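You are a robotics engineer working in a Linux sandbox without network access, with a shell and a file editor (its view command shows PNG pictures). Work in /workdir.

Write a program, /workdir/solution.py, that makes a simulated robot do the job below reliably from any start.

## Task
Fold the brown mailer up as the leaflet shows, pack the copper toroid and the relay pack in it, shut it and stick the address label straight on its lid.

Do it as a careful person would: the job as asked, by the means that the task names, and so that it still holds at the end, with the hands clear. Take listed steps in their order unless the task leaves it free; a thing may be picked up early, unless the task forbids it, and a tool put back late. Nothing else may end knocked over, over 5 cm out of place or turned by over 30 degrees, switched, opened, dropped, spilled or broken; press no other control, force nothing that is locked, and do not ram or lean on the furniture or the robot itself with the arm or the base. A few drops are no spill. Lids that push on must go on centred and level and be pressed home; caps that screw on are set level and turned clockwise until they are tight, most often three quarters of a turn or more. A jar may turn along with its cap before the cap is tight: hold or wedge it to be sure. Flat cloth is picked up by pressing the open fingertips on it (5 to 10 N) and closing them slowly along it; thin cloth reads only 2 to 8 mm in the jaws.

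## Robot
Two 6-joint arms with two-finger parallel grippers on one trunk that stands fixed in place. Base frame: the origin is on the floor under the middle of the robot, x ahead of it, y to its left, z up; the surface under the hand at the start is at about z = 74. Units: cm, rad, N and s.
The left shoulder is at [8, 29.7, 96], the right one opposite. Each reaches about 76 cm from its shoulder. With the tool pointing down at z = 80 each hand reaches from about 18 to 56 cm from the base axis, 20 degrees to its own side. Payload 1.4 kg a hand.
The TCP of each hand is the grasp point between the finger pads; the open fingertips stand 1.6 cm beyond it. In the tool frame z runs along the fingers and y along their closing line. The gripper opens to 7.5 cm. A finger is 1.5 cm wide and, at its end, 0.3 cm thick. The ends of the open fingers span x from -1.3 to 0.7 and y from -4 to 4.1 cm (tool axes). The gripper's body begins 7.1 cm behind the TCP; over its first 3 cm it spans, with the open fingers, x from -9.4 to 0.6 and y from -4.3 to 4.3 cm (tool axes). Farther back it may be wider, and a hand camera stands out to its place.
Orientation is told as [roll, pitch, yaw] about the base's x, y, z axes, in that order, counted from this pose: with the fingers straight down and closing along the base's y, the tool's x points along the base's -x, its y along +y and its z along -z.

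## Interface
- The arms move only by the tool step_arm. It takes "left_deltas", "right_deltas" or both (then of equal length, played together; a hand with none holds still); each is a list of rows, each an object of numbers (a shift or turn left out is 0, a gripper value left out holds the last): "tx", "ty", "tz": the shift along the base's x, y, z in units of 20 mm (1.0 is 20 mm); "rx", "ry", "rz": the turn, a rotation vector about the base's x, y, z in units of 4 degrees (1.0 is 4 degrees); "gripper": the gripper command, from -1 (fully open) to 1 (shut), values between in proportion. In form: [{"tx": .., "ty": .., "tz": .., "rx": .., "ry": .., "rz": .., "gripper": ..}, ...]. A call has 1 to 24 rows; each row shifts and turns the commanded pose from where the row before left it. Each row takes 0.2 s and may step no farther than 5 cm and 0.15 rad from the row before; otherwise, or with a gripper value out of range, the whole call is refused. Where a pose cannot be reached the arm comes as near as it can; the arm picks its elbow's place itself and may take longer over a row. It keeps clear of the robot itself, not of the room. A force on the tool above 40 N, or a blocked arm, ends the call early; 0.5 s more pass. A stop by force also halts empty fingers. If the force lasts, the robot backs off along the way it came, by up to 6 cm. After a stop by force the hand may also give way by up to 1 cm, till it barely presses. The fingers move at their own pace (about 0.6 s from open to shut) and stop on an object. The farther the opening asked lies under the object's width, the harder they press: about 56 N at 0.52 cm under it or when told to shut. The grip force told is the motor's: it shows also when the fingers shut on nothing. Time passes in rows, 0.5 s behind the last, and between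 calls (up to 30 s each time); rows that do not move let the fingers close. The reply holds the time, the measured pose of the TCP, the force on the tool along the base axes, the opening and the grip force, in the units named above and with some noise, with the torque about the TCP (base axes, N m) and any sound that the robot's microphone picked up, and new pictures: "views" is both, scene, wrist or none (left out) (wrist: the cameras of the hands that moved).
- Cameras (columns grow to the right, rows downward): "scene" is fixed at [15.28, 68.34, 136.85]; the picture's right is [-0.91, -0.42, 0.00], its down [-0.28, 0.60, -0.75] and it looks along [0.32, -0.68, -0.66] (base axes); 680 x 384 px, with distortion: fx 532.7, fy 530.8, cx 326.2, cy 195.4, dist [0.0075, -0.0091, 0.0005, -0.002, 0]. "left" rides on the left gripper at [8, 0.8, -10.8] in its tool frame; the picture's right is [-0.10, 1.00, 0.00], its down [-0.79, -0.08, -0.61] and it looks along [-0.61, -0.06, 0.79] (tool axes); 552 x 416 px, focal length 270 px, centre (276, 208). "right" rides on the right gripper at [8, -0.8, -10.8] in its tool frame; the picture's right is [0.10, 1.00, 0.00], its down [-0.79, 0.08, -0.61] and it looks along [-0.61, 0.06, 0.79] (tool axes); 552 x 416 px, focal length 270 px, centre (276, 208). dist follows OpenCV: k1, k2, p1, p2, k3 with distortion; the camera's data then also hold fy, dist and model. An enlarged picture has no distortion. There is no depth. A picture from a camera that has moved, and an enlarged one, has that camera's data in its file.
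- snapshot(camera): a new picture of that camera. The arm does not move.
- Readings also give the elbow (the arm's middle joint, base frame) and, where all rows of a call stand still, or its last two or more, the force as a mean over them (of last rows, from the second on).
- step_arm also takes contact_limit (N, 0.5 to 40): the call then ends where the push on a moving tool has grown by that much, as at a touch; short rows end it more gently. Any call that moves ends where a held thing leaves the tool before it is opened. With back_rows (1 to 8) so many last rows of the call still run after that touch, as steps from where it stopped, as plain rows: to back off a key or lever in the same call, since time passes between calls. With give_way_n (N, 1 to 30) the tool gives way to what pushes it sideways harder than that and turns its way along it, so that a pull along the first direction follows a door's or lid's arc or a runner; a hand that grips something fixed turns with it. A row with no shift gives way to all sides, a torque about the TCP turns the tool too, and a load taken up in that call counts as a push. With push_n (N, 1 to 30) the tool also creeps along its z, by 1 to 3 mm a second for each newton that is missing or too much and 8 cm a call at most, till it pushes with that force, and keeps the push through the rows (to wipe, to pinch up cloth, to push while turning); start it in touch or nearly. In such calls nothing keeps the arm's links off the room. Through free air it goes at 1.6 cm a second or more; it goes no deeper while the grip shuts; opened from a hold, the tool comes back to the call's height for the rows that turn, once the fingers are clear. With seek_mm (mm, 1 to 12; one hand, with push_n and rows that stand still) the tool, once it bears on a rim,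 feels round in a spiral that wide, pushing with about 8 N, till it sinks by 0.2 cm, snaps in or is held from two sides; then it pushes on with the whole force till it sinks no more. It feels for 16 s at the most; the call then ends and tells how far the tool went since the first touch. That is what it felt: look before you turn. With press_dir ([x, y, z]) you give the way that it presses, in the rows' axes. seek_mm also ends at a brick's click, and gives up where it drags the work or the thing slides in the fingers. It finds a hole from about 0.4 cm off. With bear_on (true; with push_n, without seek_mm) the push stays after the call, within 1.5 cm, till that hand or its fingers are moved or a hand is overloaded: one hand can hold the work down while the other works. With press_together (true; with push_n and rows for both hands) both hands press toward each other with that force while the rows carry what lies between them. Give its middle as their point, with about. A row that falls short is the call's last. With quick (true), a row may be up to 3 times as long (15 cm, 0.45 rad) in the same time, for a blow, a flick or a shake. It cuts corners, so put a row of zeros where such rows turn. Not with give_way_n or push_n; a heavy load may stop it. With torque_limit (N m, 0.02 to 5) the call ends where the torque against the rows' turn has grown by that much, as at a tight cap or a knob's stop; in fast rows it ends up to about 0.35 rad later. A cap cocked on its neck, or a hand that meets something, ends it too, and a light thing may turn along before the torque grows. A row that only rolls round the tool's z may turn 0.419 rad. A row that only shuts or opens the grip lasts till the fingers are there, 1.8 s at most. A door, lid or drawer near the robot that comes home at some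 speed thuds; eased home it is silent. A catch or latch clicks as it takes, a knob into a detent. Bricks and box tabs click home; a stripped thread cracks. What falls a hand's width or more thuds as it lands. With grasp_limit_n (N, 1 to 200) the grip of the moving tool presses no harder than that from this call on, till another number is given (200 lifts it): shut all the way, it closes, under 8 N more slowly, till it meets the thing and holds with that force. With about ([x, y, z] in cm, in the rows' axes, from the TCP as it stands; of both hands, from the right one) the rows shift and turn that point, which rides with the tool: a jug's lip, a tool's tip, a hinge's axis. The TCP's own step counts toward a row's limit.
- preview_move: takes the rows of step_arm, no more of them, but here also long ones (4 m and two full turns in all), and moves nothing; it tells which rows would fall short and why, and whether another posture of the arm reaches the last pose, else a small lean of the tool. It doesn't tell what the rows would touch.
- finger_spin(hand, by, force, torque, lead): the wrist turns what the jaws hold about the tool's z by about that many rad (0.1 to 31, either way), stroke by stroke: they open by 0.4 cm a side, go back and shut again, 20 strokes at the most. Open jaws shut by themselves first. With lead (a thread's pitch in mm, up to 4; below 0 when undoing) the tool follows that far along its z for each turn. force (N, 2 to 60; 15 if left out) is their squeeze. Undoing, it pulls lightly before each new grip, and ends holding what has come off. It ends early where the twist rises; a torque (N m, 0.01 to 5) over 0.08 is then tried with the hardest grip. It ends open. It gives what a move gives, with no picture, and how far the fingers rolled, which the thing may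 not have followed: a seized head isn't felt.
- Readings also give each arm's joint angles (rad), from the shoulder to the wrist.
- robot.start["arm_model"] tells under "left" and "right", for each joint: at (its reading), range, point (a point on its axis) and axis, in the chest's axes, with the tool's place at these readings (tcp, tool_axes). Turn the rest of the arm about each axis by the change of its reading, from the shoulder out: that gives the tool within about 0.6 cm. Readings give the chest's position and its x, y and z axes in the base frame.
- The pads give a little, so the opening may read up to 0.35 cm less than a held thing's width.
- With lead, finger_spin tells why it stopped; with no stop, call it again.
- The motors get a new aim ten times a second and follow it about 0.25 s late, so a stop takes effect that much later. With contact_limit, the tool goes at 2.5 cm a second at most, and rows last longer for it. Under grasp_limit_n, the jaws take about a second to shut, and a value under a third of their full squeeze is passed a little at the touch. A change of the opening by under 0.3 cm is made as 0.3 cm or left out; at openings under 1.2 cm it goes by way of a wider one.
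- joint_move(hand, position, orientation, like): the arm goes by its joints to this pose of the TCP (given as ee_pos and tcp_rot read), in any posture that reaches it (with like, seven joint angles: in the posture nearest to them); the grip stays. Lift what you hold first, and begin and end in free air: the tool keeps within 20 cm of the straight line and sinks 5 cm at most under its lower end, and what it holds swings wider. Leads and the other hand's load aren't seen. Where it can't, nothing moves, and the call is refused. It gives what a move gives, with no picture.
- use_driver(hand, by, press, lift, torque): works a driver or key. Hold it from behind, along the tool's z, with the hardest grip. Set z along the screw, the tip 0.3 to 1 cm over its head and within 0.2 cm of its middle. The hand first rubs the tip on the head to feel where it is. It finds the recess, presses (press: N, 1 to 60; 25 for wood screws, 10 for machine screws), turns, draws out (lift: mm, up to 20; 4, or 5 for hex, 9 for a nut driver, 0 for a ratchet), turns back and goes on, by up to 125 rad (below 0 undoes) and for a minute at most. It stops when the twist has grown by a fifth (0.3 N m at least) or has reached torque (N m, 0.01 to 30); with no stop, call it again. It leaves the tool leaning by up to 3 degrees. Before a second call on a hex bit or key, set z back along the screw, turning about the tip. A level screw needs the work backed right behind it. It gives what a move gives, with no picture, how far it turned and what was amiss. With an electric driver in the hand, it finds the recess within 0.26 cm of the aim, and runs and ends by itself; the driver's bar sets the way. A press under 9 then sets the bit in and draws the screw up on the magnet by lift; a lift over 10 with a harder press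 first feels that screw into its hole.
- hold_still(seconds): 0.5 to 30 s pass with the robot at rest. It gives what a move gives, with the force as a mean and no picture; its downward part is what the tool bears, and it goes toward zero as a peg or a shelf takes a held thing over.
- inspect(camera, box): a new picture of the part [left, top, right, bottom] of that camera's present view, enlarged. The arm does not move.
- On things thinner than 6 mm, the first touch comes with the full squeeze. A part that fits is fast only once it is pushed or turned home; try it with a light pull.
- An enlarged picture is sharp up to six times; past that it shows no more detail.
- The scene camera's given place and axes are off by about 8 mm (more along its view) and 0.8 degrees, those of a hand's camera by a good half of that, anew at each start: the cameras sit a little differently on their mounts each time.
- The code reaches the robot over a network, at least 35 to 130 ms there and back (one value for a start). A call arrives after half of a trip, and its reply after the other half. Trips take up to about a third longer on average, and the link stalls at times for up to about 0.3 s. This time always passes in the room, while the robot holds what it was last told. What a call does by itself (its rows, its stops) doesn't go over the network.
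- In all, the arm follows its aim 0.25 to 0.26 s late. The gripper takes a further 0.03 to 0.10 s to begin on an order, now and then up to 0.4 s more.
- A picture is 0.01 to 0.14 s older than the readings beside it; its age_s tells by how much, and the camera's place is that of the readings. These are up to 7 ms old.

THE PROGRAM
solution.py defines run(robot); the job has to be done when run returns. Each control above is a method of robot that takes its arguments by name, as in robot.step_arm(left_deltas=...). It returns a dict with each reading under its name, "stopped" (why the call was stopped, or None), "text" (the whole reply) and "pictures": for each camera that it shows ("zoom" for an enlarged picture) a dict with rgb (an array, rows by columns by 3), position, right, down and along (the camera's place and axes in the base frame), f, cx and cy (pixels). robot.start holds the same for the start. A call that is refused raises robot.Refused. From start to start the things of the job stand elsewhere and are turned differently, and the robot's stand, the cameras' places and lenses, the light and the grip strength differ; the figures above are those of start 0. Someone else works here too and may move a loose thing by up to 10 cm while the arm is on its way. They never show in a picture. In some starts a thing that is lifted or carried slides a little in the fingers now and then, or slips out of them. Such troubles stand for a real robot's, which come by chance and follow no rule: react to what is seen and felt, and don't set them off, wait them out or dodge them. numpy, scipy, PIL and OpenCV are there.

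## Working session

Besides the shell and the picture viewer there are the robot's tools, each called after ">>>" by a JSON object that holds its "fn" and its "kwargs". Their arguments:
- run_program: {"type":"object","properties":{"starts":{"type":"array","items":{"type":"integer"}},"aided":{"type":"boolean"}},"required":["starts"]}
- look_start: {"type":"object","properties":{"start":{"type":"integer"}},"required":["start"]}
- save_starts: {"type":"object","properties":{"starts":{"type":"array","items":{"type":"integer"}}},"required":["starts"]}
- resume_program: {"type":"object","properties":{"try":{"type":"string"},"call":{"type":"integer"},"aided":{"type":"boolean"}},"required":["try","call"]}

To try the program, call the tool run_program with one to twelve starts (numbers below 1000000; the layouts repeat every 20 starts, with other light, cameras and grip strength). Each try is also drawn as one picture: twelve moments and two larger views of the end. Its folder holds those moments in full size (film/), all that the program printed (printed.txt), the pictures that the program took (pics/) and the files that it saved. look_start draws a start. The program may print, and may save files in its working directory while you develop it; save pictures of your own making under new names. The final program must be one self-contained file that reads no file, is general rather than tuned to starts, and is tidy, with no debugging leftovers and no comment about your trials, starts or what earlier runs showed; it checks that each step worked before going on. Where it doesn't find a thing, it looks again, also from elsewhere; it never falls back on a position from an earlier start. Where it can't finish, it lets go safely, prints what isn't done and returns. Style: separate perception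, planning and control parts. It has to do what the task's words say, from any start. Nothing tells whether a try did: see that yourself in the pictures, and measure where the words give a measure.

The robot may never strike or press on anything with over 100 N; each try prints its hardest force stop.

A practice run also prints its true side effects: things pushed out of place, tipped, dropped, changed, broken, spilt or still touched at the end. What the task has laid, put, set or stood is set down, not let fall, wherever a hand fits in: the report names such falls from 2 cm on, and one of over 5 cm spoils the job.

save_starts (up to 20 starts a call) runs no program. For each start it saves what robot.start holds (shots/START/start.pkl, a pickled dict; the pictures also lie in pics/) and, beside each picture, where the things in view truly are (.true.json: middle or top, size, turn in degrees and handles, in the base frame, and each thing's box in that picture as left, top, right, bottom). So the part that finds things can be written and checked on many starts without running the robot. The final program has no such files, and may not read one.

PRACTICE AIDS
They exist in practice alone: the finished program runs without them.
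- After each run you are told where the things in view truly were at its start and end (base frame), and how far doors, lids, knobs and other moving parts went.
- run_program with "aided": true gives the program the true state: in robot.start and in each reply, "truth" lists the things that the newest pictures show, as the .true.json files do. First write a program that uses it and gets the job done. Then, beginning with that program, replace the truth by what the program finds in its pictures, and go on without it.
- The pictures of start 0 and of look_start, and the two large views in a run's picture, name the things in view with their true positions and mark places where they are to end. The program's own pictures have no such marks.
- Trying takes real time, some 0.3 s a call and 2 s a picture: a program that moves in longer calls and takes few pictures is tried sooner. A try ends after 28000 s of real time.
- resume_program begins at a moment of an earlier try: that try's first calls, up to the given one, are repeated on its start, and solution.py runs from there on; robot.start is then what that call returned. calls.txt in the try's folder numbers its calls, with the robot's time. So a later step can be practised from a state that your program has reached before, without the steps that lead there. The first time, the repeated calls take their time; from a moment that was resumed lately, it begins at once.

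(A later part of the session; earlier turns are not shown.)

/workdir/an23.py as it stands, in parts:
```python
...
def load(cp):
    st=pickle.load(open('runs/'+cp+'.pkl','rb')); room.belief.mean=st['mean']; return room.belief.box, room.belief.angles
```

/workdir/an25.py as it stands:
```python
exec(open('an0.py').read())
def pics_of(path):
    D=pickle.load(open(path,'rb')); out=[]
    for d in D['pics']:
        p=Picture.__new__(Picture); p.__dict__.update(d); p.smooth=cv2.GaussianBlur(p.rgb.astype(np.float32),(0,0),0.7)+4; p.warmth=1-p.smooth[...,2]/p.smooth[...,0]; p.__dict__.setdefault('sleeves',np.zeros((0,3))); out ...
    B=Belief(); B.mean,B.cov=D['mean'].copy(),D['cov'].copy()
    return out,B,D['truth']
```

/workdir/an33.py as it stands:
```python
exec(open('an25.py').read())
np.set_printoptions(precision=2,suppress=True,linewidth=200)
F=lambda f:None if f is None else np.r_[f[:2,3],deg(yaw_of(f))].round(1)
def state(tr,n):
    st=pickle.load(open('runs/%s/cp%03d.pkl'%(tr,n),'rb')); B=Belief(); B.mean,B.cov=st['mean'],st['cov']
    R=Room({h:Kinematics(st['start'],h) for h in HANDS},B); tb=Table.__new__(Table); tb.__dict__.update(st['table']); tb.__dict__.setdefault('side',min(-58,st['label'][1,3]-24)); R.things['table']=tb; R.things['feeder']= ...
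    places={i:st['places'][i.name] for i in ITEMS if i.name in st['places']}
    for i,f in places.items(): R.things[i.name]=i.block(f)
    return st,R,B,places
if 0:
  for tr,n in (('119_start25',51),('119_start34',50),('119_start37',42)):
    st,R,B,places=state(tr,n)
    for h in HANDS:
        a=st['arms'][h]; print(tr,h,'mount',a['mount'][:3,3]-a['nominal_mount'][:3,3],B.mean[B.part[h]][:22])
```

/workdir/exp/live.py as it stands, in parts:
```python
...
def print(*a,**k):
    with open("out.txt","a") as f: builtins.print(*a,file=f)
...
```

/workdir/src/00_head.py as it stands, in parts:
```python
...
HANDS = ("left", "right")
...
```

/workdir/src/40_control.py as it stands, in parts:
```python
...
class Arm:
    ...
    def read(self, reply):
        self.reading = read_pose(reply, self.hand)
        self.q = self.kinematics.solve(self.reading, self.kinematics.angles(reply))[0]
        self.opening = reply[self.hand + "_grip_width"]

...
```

```bash
cd /workdir && cat src/45_watching.py src/20_belief.py
```

```text
# ---------------------------------------------------------------- control: looking

ITEMS = (RELAY, TOROID)


class Watcher:
    """Takes the cameras to where they are needed, and keeps track of where things are."""

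    def __init__(self, rig):
        self.rig, self.belief, self.room, self.arms = rig, rig.belief, rig.room, rig.arms
        self.scene = Picture(rig.robot.start["pictures"]["scene"], "scene")
        self.places, self.label, self.locked = {}, None, set()

    @property
    def table(self):
        return self.room.things["table"]

    def note_item(self, item, frame):
        self.places[item], self.room.things[item.name] = frame, item.block(frame)

    def forget_item(self, item):
        self.places.pop(item, None)
        self.room.things.pop(item.name, None)

    def note_label(self, frame):
        self.label, self.room.things["feeder"] = frame, feeder_block(frame)

    def pictures(self, *hands):
        for hand in hands:
            self.belief.hand_moved(hand)
        return [self.rig.picture(hand) for hand in hands]

    def close_up(self, source, points):
        """An enlarged picture of the part of a camera's view that holds these points, or None if they are outside it."""
        view = self.scene if source == "scene" else self.rig.wrap_picture(self.rig.robot.start["pictures"][source], source)
        self.belief.place_camera(view)
        pixels = view.project(points)
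        half = view.size / 2 * np.clip((np.ptp(pixels, axis=0) / view.size).max(), 0.17, 1)
        middle = (pixels.min(0) + pixels.max(0)) / 2
        if np.any(np.abs(middle - view.size / 2) > view.size / 2):
            return None
        middle = np.clip(middle, half, view.size - half)
        return self.rig.picture(source, np.r_[middle - half, middle + half])

    def tour(self, shift):
        """Pictures of the whole table from both hands."""
        pictures = []
        for poses in survey_poses(shift):
            self.rig.travel(dict.fromkeys(HANDS, 0), **poses)
            pictures += self.pictures(*HANDS)
        return pictures

    def on_table(self, point):
        return self.table.edge < point[0] < 80 and abs(point[1]) < 55

    def find_mounts(self):
        """Learns where each camera sits on its hand from the fingertips, as two close-ups with different grounds show them."""
        seen = {hand: [] for hand in HANDS}
        for poses in itertools.chain(survey_poses(4), survey_poses(0), [{hand: rest_pose(hand) for hand in HANDS}]):
            self.rig.travel(dict.fromkeys(seen, OPEN), **poses)
            for hand in list(seen):
                arm = self.arms[hand]
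                mount = find_fingertips(self.rig.picture(hand, [156, 115, 396, 245]), arm.mount) if arm.opening > OPEN - 0.1 else None
                if mount is not None and any(gap(mount, other)[0] < 0.12 for other in seen[hand]):
                    arm.mount = mount
                    del seen[hand]
                elif mount is not None:
                    seen[hand].append(mount)
            if not seen:
                break

    def survey(self):
        """Finds the flat blank, the table's bounds, the items and the label."""
        for shift in (0, 4, 2, 6):
            self.belief.forget()
            self.room.things.clear()
            seen = self.tour(shift)
            pictures = [self.rig.picture("scene")] + seen
            if not fit_blank(self.belief, pictures):
                continue
            self.room.things["table"] = Table(seen, self.belief.box)
            label, frames = find_label(seen, self.table.edge), [item.find(pictures, self.on_table) for item in ITEMS]
            if any(frame is None for frame in frames + [label]) or out_of_place(self.belief, seen, self.table):
                continue
            self.note_label(label)
            for item, frame in zip(ITEMS, frames):
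                self.note_item(item, frame)
            self.table.clear(np.min([thing.distance(TABLE_GRID) for thing in self.room.without("table").things.values()], 0) < 3)
            return
        raise Trouble("the things of the job were not all found")

    def calibrate(self):
        """Learns the arms' errors from varied views of the flat blank."""
        middle = np.clip(self.belief.box[:3, 3], [34, -8, TABLE_Z], [42, 8, TABLE_Z])
        for hand in HANDS:
            for tool in calibration_poses(self.room, hand, middle):
                self.visit(hand, tool)
                self.look(hand)

    def look(self, *hands):
        """Refines the mailer's pose from where these hands are."""
        pictures, before = self.pictures(*hands), self.belief.copy()
        fit_mailer(self.belief, pictures)
        if out_of_place(self.belief, pictures, self.table):
            self.belief.take_over(before)
            raise Trouble("the mailer is not where it was")

    def overview(self):
        """Pictures of the whole mailer: from both hands, and from the scene camera if it has it in view."""
        self.rig.travel(dict.fromkeys(HANDS, 0), **vantages(self.room, self.belief.box, self.belief.angles))
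        points = apply(self.belief.box, mailer_points(self.belief.angles))
        scene = self.close_up("scene", np.vstack([points + 5 * way for way in (X, -X, Y, -Y, Z)]))
        return self.pictures(*HANDS) + ([] if scene is None else [scene])

    def observe(self, hinges=()):
        """Measures the mailer anew, when these of its hinges may have come to any angle."""
        free = [name for name in HINGES if name not in self.locked]
        self.belief.loosen([self.belief.hinge(name) for name in free], rad(1.5))
        self.belief.nudged(0.15, 0.7)
        pictures, before = self.overview(), self.belief.copy()
        reassess(self.belief, pictures, [name for name in free if name in hinges], self.table)
        flat = all(angle < rad(30) for angle in before.angles.values())
        for search in ([], free, free):
            if not out_of_place(self.belief, pictures[:2], self.table):
                break
            self.belief.take_over(before)
            self.belief.nudged(1, 4)
            if flat and search and (frame := find_blank(pictures := self.tour(0))) is not None:
                self.belief.put(frame, 2, 6)
            relocate(self.belief, pictures[:2])
            pictures = self.overview()
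            reassess(self.belief, pictures, [name for name in free if name in hinges or name in search], self.table)
        if out_of_place(self.belief, pictures[:2], self.table):
            raise Trouble("the mailer was not found again")
        for item, place in list(self.places.items()):
            frame = item.find(pictures, lambda point: np.linalg.norm(point - place[:3, 3]) < 13)
            if frame is not None and gap(frame, place)[0] > 2:
                self.note_item(item, frame)

    def sight_item(self, item, hand):
        """Whether a hand's camera shows an item near its noted place; notes the new one."""
        place = self.places[item][:3, 3]
        frame = item.find(self.pictures(hand), lambda point: np.linalg.norm(point - place) < 13)
        if frame is not None:
            self.note_item(item, frame)
        return frame is not None

    def search_item(self, item):
        """Looks all over the table for an item."""
        self.forget_item(item)
        for shift in (0, 4):
            frame = item.find(self.tour(shift) + [self.rig.picture("scene")], self.on_table)
            if frame is not None:
                return self.note_item(item, frame)
        raise Trouble(f"the {item.name} was not found")

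    def vantage(self, hand, frame, bearings, elevations, distances):
        """A pose from which a hand sees a frame's origin; the bearings count from its x."""
        card = apply(self.belief.box, mailer_points(self.belief.angles))
        return vantage(self.room, hand, frame[:3, 3], yaw_of(frame) + rad(np.array(bearings)), elevations, distances, card)

    def visit(self, hand, tool):
        self.rig.travel({hand: 0}, **{hand: tool, OTHER[hand]: rest_pose(OTHER[hand])})

    def over_lid(self, hand):
        return self.vantage(hand, self.belief.box @ LABEL_PLACE, 90 - SIDES[hand] * vec(90, 105, 75, 120, 140), (50, 42, 58), (26, 30))

    def visit_any(self, vantage):
        """Takes the hand that has the more room for it to its vantage; returns that hand."""
        tools = {hand: vantage(hand) for hand in HANDS}
        hand = max(HANDS, key=lambda hand: min(1.4, self.room.leeway(hand, self.room.postures(hand, tools[hand], OPEN))))
        self.visit(hand, tools[hand])
        return hand

    def contents(self):
        """The items that are seen to lie in the open mailer."""
        hand = self.visit_any(lambda hand: self.vantage(hand, self.belief.box, SIDES[hand] * vec(20, 0, 40, 60, 90) - 90, (72, 66, 60), (30, 27)))
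        picture, = self.pictures(hand)
        return [item for item in ITEMS if item.lies_in(picture, self.belief.box)]

    def label_on_lid(self):
        """The label's pose on the lid, or None if it is not seen there."""
        hand = self.visit_any(self.over_lid)
        self.look(hand)
        return self.sight_label(hand, self.belief.box @ LABEL_PLACE)

    def sight_label(self, hand, frame, freedom=None, least=0.6):
        """The label's pose as a hand's camera shows it near a frame, or None if less than a share of its outline is seen."""
        picture = self.close_up(hand, apply(frame, 2 * LABEL_HALF * np.array([X, -X, Y, -Y])))
        found, share = (None, 0) if picture is None else fit_label(picture, frame, freedom)
        return found if share > least else None

    def find_label_again(self):
        """Measures the label on its feeder from nearby; if it is not there, looks all over the table."""
        for shift in (None, 0, 4):
            label = self.label if shift is None else find_label(self.tour(shift), self.table.edge)
            if label is not None:
                self.note_label(label)
                self.visit("right", self.vantage("right", label, (-90, -65, -115, -40, -140, 0, 180), (55, 65, 45), (25, 29)))
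                label = self.sight_label("right", label)
                if label is not None:
                    return self.note_label(label)
        raise Trouble("the label was not found")
# ---------------------------------------------------------------- perception: cameras and estimation


class Picture:
    """An undistorted picture with its pinhole model and the pose that the robot reads for it."""

    def __init__(self, data, source):
        self.source = source
        self.f, self.centre = data["f"], vec(data["cx"] - 0.5, data["cy"] - 0.5)
        self.rgb = np.ascontiguousarray(data["rgb"])
        if np.any(data.get("dist", 0)):
            matrix = lambda fy: np.array([[self.f, 0, self.centre[0]], [0, fy, self.centre[1]], [0, 0, 1]])
            self.rgb = cv2.undistort(self.rgb, matrix(data["fy"]), np.array(data["dist"]), None, matrix(self.f))
        axes = np.array([data["right"], data["down"], data["along"]]).T
        self.read = pose(data["position"], Rotation.from_matrix(axes).as_matrix())
        self.pose, self.sleeves = self.read, np.zeros((0, 3))  # points along the white links of the robot's arms
        self.size = vec(*self.rgb.shape[1::-1])
        self.smooth = cv2.GaussianBlur(self.rgb.astype(np.float32), (0, 0), 0.7) + 4
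        self.warmth = 1 - self.smooth[..., 2] / self.smooth[..., 0]

    def colours(self):
        return Colours(self)

    def project(self, points):
        local = apply(inv(self.pose), points)
        return local[..., :2] / np.maximum(local[..., 2:], 1e-3) * self.f + self.centre

    def covered(self):
        """Where the arms' white links may be in the way."""
        mask = np.zeros(self.rgb.shape[:2], np.uint8)
        for pixel, depth in zip(self.project(self.sleeves), apply(inv(self.pose), self.sleeves)[:, 2]):
            if depth > 6 and np.abs(pixel).max() < 1e4:
                cv2.circle(mask, pixel.astype(int).tolist(), int(5.5 * self.f / depth), 1, -1)
        return mask > 0

    def rays(self, pixels):
        flat = (np.asarray(pixels, float) - self.centre) / self.f
        return np.concatenate([flat, np.ones_like(flat[..., :1])], -1) @ self.pose[:3, :3].T

    def on_level(self, pixels, height):
        """Where the rays of these pixels meet a level plane."""
        rays = self.rays(pixels)
        return self.pose[:3, 3] + rays * (height - self.pose[2, 3]) / rays[..., 2:]

    def gradients(self, points, normals):
        """How the pixel of each point moves along its normal as the point moves in the room."""
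        local = apply(inv(self.pose), points)
        along = -np.sum(normals * local[:, :2], 1) / local[:, 2]
        return (np.c_[normals, along] * self.f / local[:, 2:]) @ self.pose[:3, :3].T


def disc(radius):
    return cv2.getStructuringElement(cv2.MORPH_ELLIPSE, (2 * int(round(radius)) + 1,) * 2)


class Colours:
    """Masks of a picture's colours, judged against the pale table."""

    def __init__(self, picture):
        rgb = picture.smooth
        bright = rgb.max(2)
        pale = (picture.warmth < 0.3) & (bright > 0.6 * np.percentile(bright, 95))
        ground = np.median(rgb[pale], 0) if pale.mean() > 0.02 else np.percentile(bright, 95) * vec(1, 0.95, 0.87)
        red, green, blue = np.moveaxis(rgb / ground, -1, 0)
        self.light = green
        self.dark = np.maximum(red, blue) < 0.42
        self.pale = (np.abs(np.log(blue / red)) < 0.2) & (green > 0.55)
        sleeve = picture.covered() & (blue > 0.75 * red)
        self.hidden = cv2.dilate(np.uint8((bright < 85) & (blue > 0.66 * red) | sleeve), np.ones((5, 5)))
        self.pale &= ~sleeve
        self.card = (blue < 0.75 * red) & (red < 1.4 * green) & (red > green) & (red > 0.45)
        self.brown = (blue < 0.66 * red) & (red < 1.6 * green)
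        self.copper = (red > 1.55 * green) & (blue < 0.8 * green + 0.04) & (red > 0.25)
        self.purple = (red > 1.12 * green + 0.03) & (blue > 1.1 * green + 0.03)


def sample(image, pixels, border=0.0):
    pixels = pixels.astype(np.float32)
    return cv2.remap(image, pixels[..., 0], pixels[..., 1], cv2.INTER_LINEAR, borderValue=[border] * 3)


def twisted(t, twist):
    """A pose shifted, and turned about its own origin, along the base's axes."""
    return pose(t[:3, 3] + twist[:3], rot(twist[3:]) @ t[:3, :3])


def gravity_torques(tool, points, axes):
    """Rough torque (N m) that the links' weight puts on each joint."""
    centres = [points[0], (points[1] + points[2]) / 2, (points[2] + points[3]) / 2, points[4], points[5],
               apply(tool, [-4.4, 0, -10])]
    weights = vec(0, 1.4, 1.0, 0.45, 0.4, 0.7) * 0.0981
    return vec(*[np.cross(weights[j:] @ (np.array(centres[j:]) - points[j]), -Z) @ axes[j] for j in range(6)])


def error_basis(kinematics, q, drive):
    """Twists of the true tool against the read one, a column for each unknown of unit variance:
    joint offsets, the tool's seat, sag, play (drive: each joint's last direction) and the arm's footing."""
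    tool, points, axes = kinematics.chain(q)
    joints = np.vstack([np.cross(axes, tool[:3, 3] - points).T, axes.T]) * rad(1)
    seat = np.kron(np.diag([0.4, rad(1.5)]), tool[:3, :3])
    sag = joints * gravity_torques(tool, points, axes) * vec(0, 0.1, 0.1, 1, 1, 0)
    shift = np.eye(6, 3) * 0.3
    lean = np.vstack([np.cross(np.eye(3), tool[:3, 3] - points[0]).T, np.eye(3)]) * rad(0.6)
    return np.hstack([joints * 1.5, seat, sag[:, 1:5], joints * drive * 0.15, shift, lean])


class Belief:
    """Gaussian estimate of both arms' errors, the scene camera's error and the mailer's state."""

    SIZES = {"left": 28, "right": 28, "left jitter": 6, "right jitter": 6, "scene": 6, "box": 6,
             "hinges": len(HINGES)}
    JITTER = np.r_[[0.06] * 3, [rad(0.17)] * 3]

    def __init__(self):
        ends = np.cumsum(list(self.SIZES.values()))
        self.part = {name: np.arange(end - size, end) for (name, size), end in zip(self.SIZES.items(), ends)}
        self.forget()

    def forget(self):
        self.mean = np.zeros(sum(self.SIZES.values()))
        self.cov = np.eye(len(self.mean))
        self.reset("scene", 0, np.r_[[0.9] * 3, [rad(0.8)] * 3])
        self.reset("hinges", 0, 2e-3)
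        for hand in HANDS:
            self.hand_moved(hand)

    def reset(self, part, mean, sigma):
        index = self.part[part] if isinstance(part, str) else np.atleast_1d(part)
        self.mean[index] = mean
        self.cov[index, :] = self.cov[:, index] = 0
        self.cov[index, index] = np.square(sigma)

    def loosen(self, part, sigma):
        index = self.part[part] if isinstance(part, str) else np.atleast_1d(part)
        self.cov[index, index] += np.square(sigma)

    def hand_moved(self, hand):
        self.reset(hand + " jitter", 0, self.JITTER)

    def nudged(self, shift, turn):
        """Notes that the mailer may have slid by so many cm and degrees."""
        self.loosen("box", [shift, shift, 0, 0, 0, rad(turn)])

    def hinge(self, name):
        return self.part["hinges"][HINGES.index(name)]

    def put(self, frame, shift, turn):
        """Takes the mailer to lie on the table in this frame, within so many cm and degrees."""
        self.reset("box", np.r_[frame[:2, 3], TABLE_Z, 0, 0, yaw_of(frame)], [shift, shift, 0.02, 1e-3, 1e-3, rad(turn)])

    def expect(self, name, angle, sigma):
        self.reset(self.hinge(name), rad(angle), rad(sigma))

    @property
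    def box(self):
        state = self.mean[self.part["box"]]
        return pose(state[:3], rot(np.r_[state[3:5], 0]) @ rot(Z * state[5]))

    @property
    def angles(self):
        return dict(zip(HINGES, self.mean[self.part["hinges"]]))

    def arm_error(self, hand, basis):
        return basis @ self.mean[self.part[hand]] + self.mean[self.part[hand + " jitter"]]

    def place_camera(self, picture):
        """Sets the picture's true pose; returns its twist's Jacobian and the point that it turns about."""
        jacobian = np.zeros((6, len(self.mean)))
        if picture.source == "scene":
            picture.pose = twisted(picture.read, self.mean[self.part["scene"]])
            jacobian[:, self.part["scene"]] = np.eye(6)
            return jacobian, picture.pose[:3, 3]
        tool = twisted(picture.tool, self.arm_error(picture.source, picture.basis))
        picture.pose = tool @ picture.mount
        jacobian[:, self.part[picture.source]] = picture.basis
        jacobian[:, self.part[picture.source + " jitter"]] = np.eye(6)
        return jacobian, tool[:3, 3]

    def take_over(self, other):
        self.mean, self.cov = other.mean.copy(), other.cov.copy()

    def copy(self):
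        other = Belief()
        other.take_over(self)
        return other


def find_fingertips(picture, mount):
    """The camera's mount, shifted so that the open fingertips lie where a close-up shows them; or None."""
    corners = np.array([[0.55, s * 3.87, TIP - 0.02] for s in (-1, 1)])
    found, width = [], int(picture.size[0]) // 2
    for left in (0, width):
        bright = picture.smooth[:, left:left + width].max(2)
        finger, ground = np.percentile(bright, 3), np.percentile(bright[:len(bright) // 2], 50)
        labels = cv2.connectedComponents(cv2.morphologyEx(np.uint8(bright < 0.6 * finger + 0.4 * ground), cv2.MORPH_OPEN, disc(2)))[1]
        counts = np.bincount(labels[-1])[1:]
        if not counts.any():
            return None
        rows, columns = np.nonzero(labels == 1 + np.argmax(counts))
        found.append(vec(left + columns[rows < rows.min() + 0.005 * picture.f].mean(), rows.min() - 0.5))

    def misses(shift):
        picture.pose = pose(shift) @ mount
        return np.r_[(picture.project(corners) - found).ravel(), shift]

    fit = least_squares(misses, np.zeros(3))
    return pose(fit.x) @ mount if np.linalg.norm(fit.x) < 2.8 and np.abs(fit.fun[:4]).max() < 0.015 * picture.f else None
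```

```bash
cd /workdir && cat > an88.py <<'E'
exec(open('an33.py').read())
import glob,re
for tr in ('139_start164','139_start179','135_start124','135_start131','135_start137','134_start106','133_start91'):
    js=[int(l.split()[0]) for l in open('runs/%s/log.txt'%tr) if 'joint_move' in l]
    print('==',tr,js,[l.strip()[:60] for l in open('runs/%s/out.txt'%tr) if 'stopped in' in l][:5])
    fs=sorted(glob.glob('runs/%s/cp*.pkl'%tr))
    ns=[int(f[-7:-4]) for f in fs]
    k=np.searchsorted(ns,js[0])
    for f in fs[max(0,k-2):k+2]:
        st=pickle.load(open(f,'rb'))
        print(f[-7:-4],*[(h[0],(st['arms'][h]['command'][:3,3]-st['arms'][h]['reading'][:3,3]).round(1).tolist(),np.round(np.degrees(st['arms'][h]['aim']-st['arms'][h]['q']),1).tolist()) for h in HANDS])
E
python3 an88.py; grep -B2 -A2 joint_move runs/139_start164/log.txt | cut -c1-200 | head -20
```

```text
== 139_start164 [143, 159, 591] []
105 ('l', [-0.1, -0.2, -0.0], [0.2, 0.3, -0.1, 0.4, 0.9, 0.1]) ('r', [0.0, -0.2, -0.4], [0.0, 0.6, 0.1, 0.5, -0.6, -0.0])
118 ('l', [0.4, 0.1, 1.0], [0.2, 0.5, -0.2, -0.1, -0.0, -0.1]) ('r', [-0.8, -0.4, -0.3], [0.1, -0.2, 0.1, 0.1, -0.5, 0.4])
147 ('l', [0.3, 0.2, 1.0], [-0.3, 0.2, 0.2, -0.3, -0.8, -0.3]) ('r', [-0.7, -0.2, -0.4], [0.0, 0.4, 0.0, -0.2, -0.5, 0.5])
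163 ('l', [0.4, 0.3, 1.0], [-0.4, 0.1, 0.5, -0.6, -0.9, -0.5]) ('r', [-0.6, -0.2, -0.3], [0.2, 0.6, -0.4, 0.0, -0.4, 0.6])
== 139_start179 [831] []
770 ('l', [0.0, 0.2, 0.1], [-0.2, -0.3, 0.3, 0.3, 0.6, 0.1]) ('r', [-0.7, -0.0, -0.1], [0.3, -0.2, 0.6, -0.9, -0.7, 0.2])
795 ('l', [-0.3, -0.0, 1.0], [0.4, -0.9, 0.9, -0.5, 0.1, 0.0]) ('r', [-0.1, 0.1, 1.1], [-0.1, -0.5, 0.7, -0.6, -0.7, -0.3])
837 ('l', [0.1, 0.3, 0.8], [-0.1, 0.1, 0.2, -0.2, -0.5, -0.3]) ('r', [-0.3, -0.6, 0.3], [0.2, -0.2, -0.0, -0.5, -0.5, -0.2])
844 ('l', [0.7, -0.2, 0.5], [0.2, -0.2, 0.3, 0.3, -0.5, -0.1]) ('r', [0.2, 0.1, -0.1], [0.3, -0.2, 0.5, -0.3, -0.5, 0.3])
== 135_start124 [103, 152, 210, 239] []
071 ('l', [-0.2, -0.4, 0.9], [0.5, 0.0, 0.1, -0.2, 0.5, 0.4]) ('r', [-0.4, 0.4, -0.1], [0.3, 0.1, -0.1, 0.4, 0.5, 0.1])
075 ('l', [-0.3, 0.0, -0.2], [0.5, 0.3, 0.0, -0.1, 0.2, -0.0]) ('r', [-0.2, 0.4, 0.4], [0.3, 0.1, -0.0, 0.3, 0.7, 0.1])
107 ('l', [0.3, 0.2, 0.9], [-0.1, 0.1, 0.1, -0.2, -0.5, -0.3]) ('r', [-0.2, 0.3, 0.1], [0.3, -0.0, -0.1, 0.4, 0.8, 0.5])
138 ('l', [-0.0, 0.1, -0.2], [-0.2, 0.3, 0.1, 0.4, 0.2, -0.3]) ('r', [-0.3, 0.3, -0.1], [0.3, 0.1, 0.1, 0.5, 0.5, 0.1])
== 135_start131 [153, 217] ['[212] stopped in row 2 (right hand): the force on the tool p']
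094 ('l', [-0.6, 0.4, -0.3], [0.2, 0.1, -0.0, -0.2, -0.2, -0.3]) ('r', [-0.5, 0.2, 0.0], [0.5, -0.5, 0.3, 0.3, 0.6, -0.0])
138 ('l', [0.1, 0.3, -0.0], [0.1, 0.4, -0.4, 0.9, -0.5, -0.4]) ('r', [-0.5, 0.1, 0.2], [0.2, -0.5, 0.4, 0.6, 0.7, 0.2])
157 ('l', [0.0, -0.0, 0.9], [-0.1, 0.1, 0.3, -0.2, 0.2, -0.4]) ('r', [-0.4, 0.2, 0.3], [0.2, -0.3, -0.1, 0.8, 0.6, 0.1])
186 ('l', [0.1, 0.4, -0.3], [-0.2, 0.5, 0.2, 0.6, -0.5, -0.5]) ('r', [-0.4, 0.2, 0.2], [0.2, -0.3, 0.2, 0.6, 0.6, 0.1])
== 135_start137 [558] ['[137] stopped in row 9 (left hand): the force on the tool pa']
524 ('l', [-0.7, 0.1, -0.1], [-0.6, 0.7, -0.9, 0.8, -1.0, -1.2]) ('r', [-1.0, -0.0, -0.3], [0.5, 0.5, -0.1, 2.1, 1.1, 1.1])
530 ('l', [-0.0, 0.1, 0.2], [-0.7, 0.5, -1.0, 1.6, -0.8, -0.7]) ('r', [-0.9, -0.0, -0.4], [0.5, 0.8, -0.1, 2.1, 1.2, 1.2])
589 ('l', [0.2, 0.2, 0.5], [-0.4, 0.2, -0.5, 0.7, -0.1, -0.7]) ('r', [-4.8, 2.0, -1.4], [1.7, 1.2, 0.9, -3.5, -13.4, 3.0])
596 ('l', [0.9, -0.4, 0.6], [-0.2, 0.4, -0.5, 0.4, -1.4, -1.3]) ('r', [-4.1, 0.7, -1.5], [1.3, 1.0, 0.7, -0.4, -11.4, 2.4])
== 134_start106 [190] []
158 ('l', [0.4, -0.3, 1.5], [-0.3, -0.0, 0.3, 0.9, 0.7, -0.2]) ('r', [-0.1, -0.2, -0.0], [0.4, 0.4, -0.0, 0.8, -0.2, 0.0])
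177 ('l', [-0.2, 0.4, 0.1], [0.2, 0.2, 0.2, 0.9, -0.5, -0.5]) ('r', [0.4, 0.6, 1.5], [0.2, 0.2, -0.1, 0.9, 0.8, 0.4])
195 ('l', [0.0, 0.4, 0.3], [-0.0, 0.3, -0.2, 0.9, -0.6, -0.4]) ('r', [0.4, 0.7, 1.7], [0.4, -0.4, 0.4, 0.4, 0.7, 0.5])
208 ('l', [0.1, -0.0, 1.5], [0.0, -0.0, 0.2, -0.2, 0.3, -0.3]) ('r', [-0.4, 0.1, 0.2], [0.2, 0.7, -0.9, -0.2, -0.5, 0.7])
== 133_start91 [156, 580] []
125 ('l', [0.0, 0.5, -0.2], [-0.3, 0.3, -0.0, 0.9, -0.6, -0.6]) ('r', [-0.3, 0.2, 0.2], [0.2, 0.1, -0.2, 0.7, 0.7, 0.1])
142 ('l', [-0.0, 0.7, -0.3], [-0.6, 0.0, 0.6, 0.5, -0.6, -0.8]) ('r', [-0.3, 0.2, 0.3], [0.2, -0.1, -0.1, 0.5, 0.7, 0.0])
160 ('l', [-0.7, 0.3, -0.3], [-0.2, 0.1, 0.1, -0.3, 0.3, -0.3]) ('r', [-0.2, 0.3, 0.3], [0.2, 0.1, -0.4, 0.7, 0.7, 0.1])
193 ('l', [0.1, 0.5, -0.3], [-0.2, 0.4, 0.4, 0.4, -0.5, -0.6]) ('r', [-0.0, 0.3, 0.2], [-0.0, 0.3, -0.3, 0.4, 0.6, -0.0])
141 280.0 l11 [25.97, 3.04, 84.71] w4.97 f[1.8, -4.2, -3.0] | [36.17, -12.67, 82.77] w2.51 f[-1.1, 1.0, -3.4]
142 281.0 l2 [25.97, 3.05, 84.7] w4.97 f[1.6, -4.2, -2.2] | [36.17, -12.69, 82.79] w2.51 f[-1.9, 1.5, -3.3]
143 281.8 joint_move [25.94, 3.02, 84.68] w4.97 f[0.5, 0.1, 0.4] | [36.18, -12.69, 82.8] w2.51 f[-0.4, 1.2, -3.1]
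144 285.0 l12r12 [30.64, 9.16, 99.11] w0.00 f[-0.8, 0.5, -4.0] | [30.54, -16.66, 98.14] w0.00 f[3.6, 0.0, 1.7]
148 294.5 l13r13 [24.27, 4.54, 83.16] w5.02 f[2.6, 0.9, 4.5] | [36.2, -10.88, 77.58] w0.00 f[-6.7, -1.0, 2.1]
--
157 309.8 l11 [25.96, 3.32, 84.42] w5.02 f[2.2, -4.5, -2.9] | [36.24, -13.17, 82.77] w2.51 f[1.9, 2.8, -2.5]
158 310.8 l2 [25.84, 3.45, 84.25] w5.02 f[3.5, -5.1, -2.9] | [36.25, -13.17, 82.78] w2.51 f[3.3, 2.5, -3.3]
159 311.6 joint_move [25.8, 3.44, 84.22] w5.02 f[0.1, -0.1, -0.8] | [36.26, -13.17, 82.79] w2.51 f[2.2, 1.3, -3.0]
160 314.8 l12r12 [30.83, 8.81, 99.2] w0.00 f[-0.4, -0.5, -3.8] | [30.69, -17.0, 98.05] w0.00 f[3.8, -0.5, 2.4]
164 335.3 l8r8 [31.83, 13.08, 78.84] w0.00 f[1.9, -1.6, 2.2] | [30.36, -21.41, 78.5] w0.00 f[-0.7, 0.7, 2.2]
--
588 1338.3 r12 [32.02, 1.1, 78.92] w0.24 f[1.5, -0.1, 10.1] | [32.2, -13.25, 80.81] w2.97 f[4.6, 2.4, -2.5]
590 1339.5 r11 [32.02, 1.1, 78.92] w0.24 f[1.4, 0.8, 10.7] | [32.31, -13.54, 80.39] w4.48 f[1.7, 2.5, 1.4]
591 1340.3 joint_move [32.02, 1.1, 78.92] w0.24 f[1.9, 1.6, 11.7] | [32.31, -13.5, 80.4] w4.48 f[0.3, 0.8, 0.3]
592 1341.7 l4 [32.41, 0.11, 79.6] w5.02 f[-0.2, 2.1, -2.9] | [32.31, -13.49, 80.4] w4.48 f[0.1, -0.2, -0.2]
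593 1343.5 l6 [32.16, 2.83, 83.68] w5.02 f[-1.8, -0.7, -4.1] | [32.31, -13.49, 80.4] w4.48 f[0.0, -0.6, -0.2]
```

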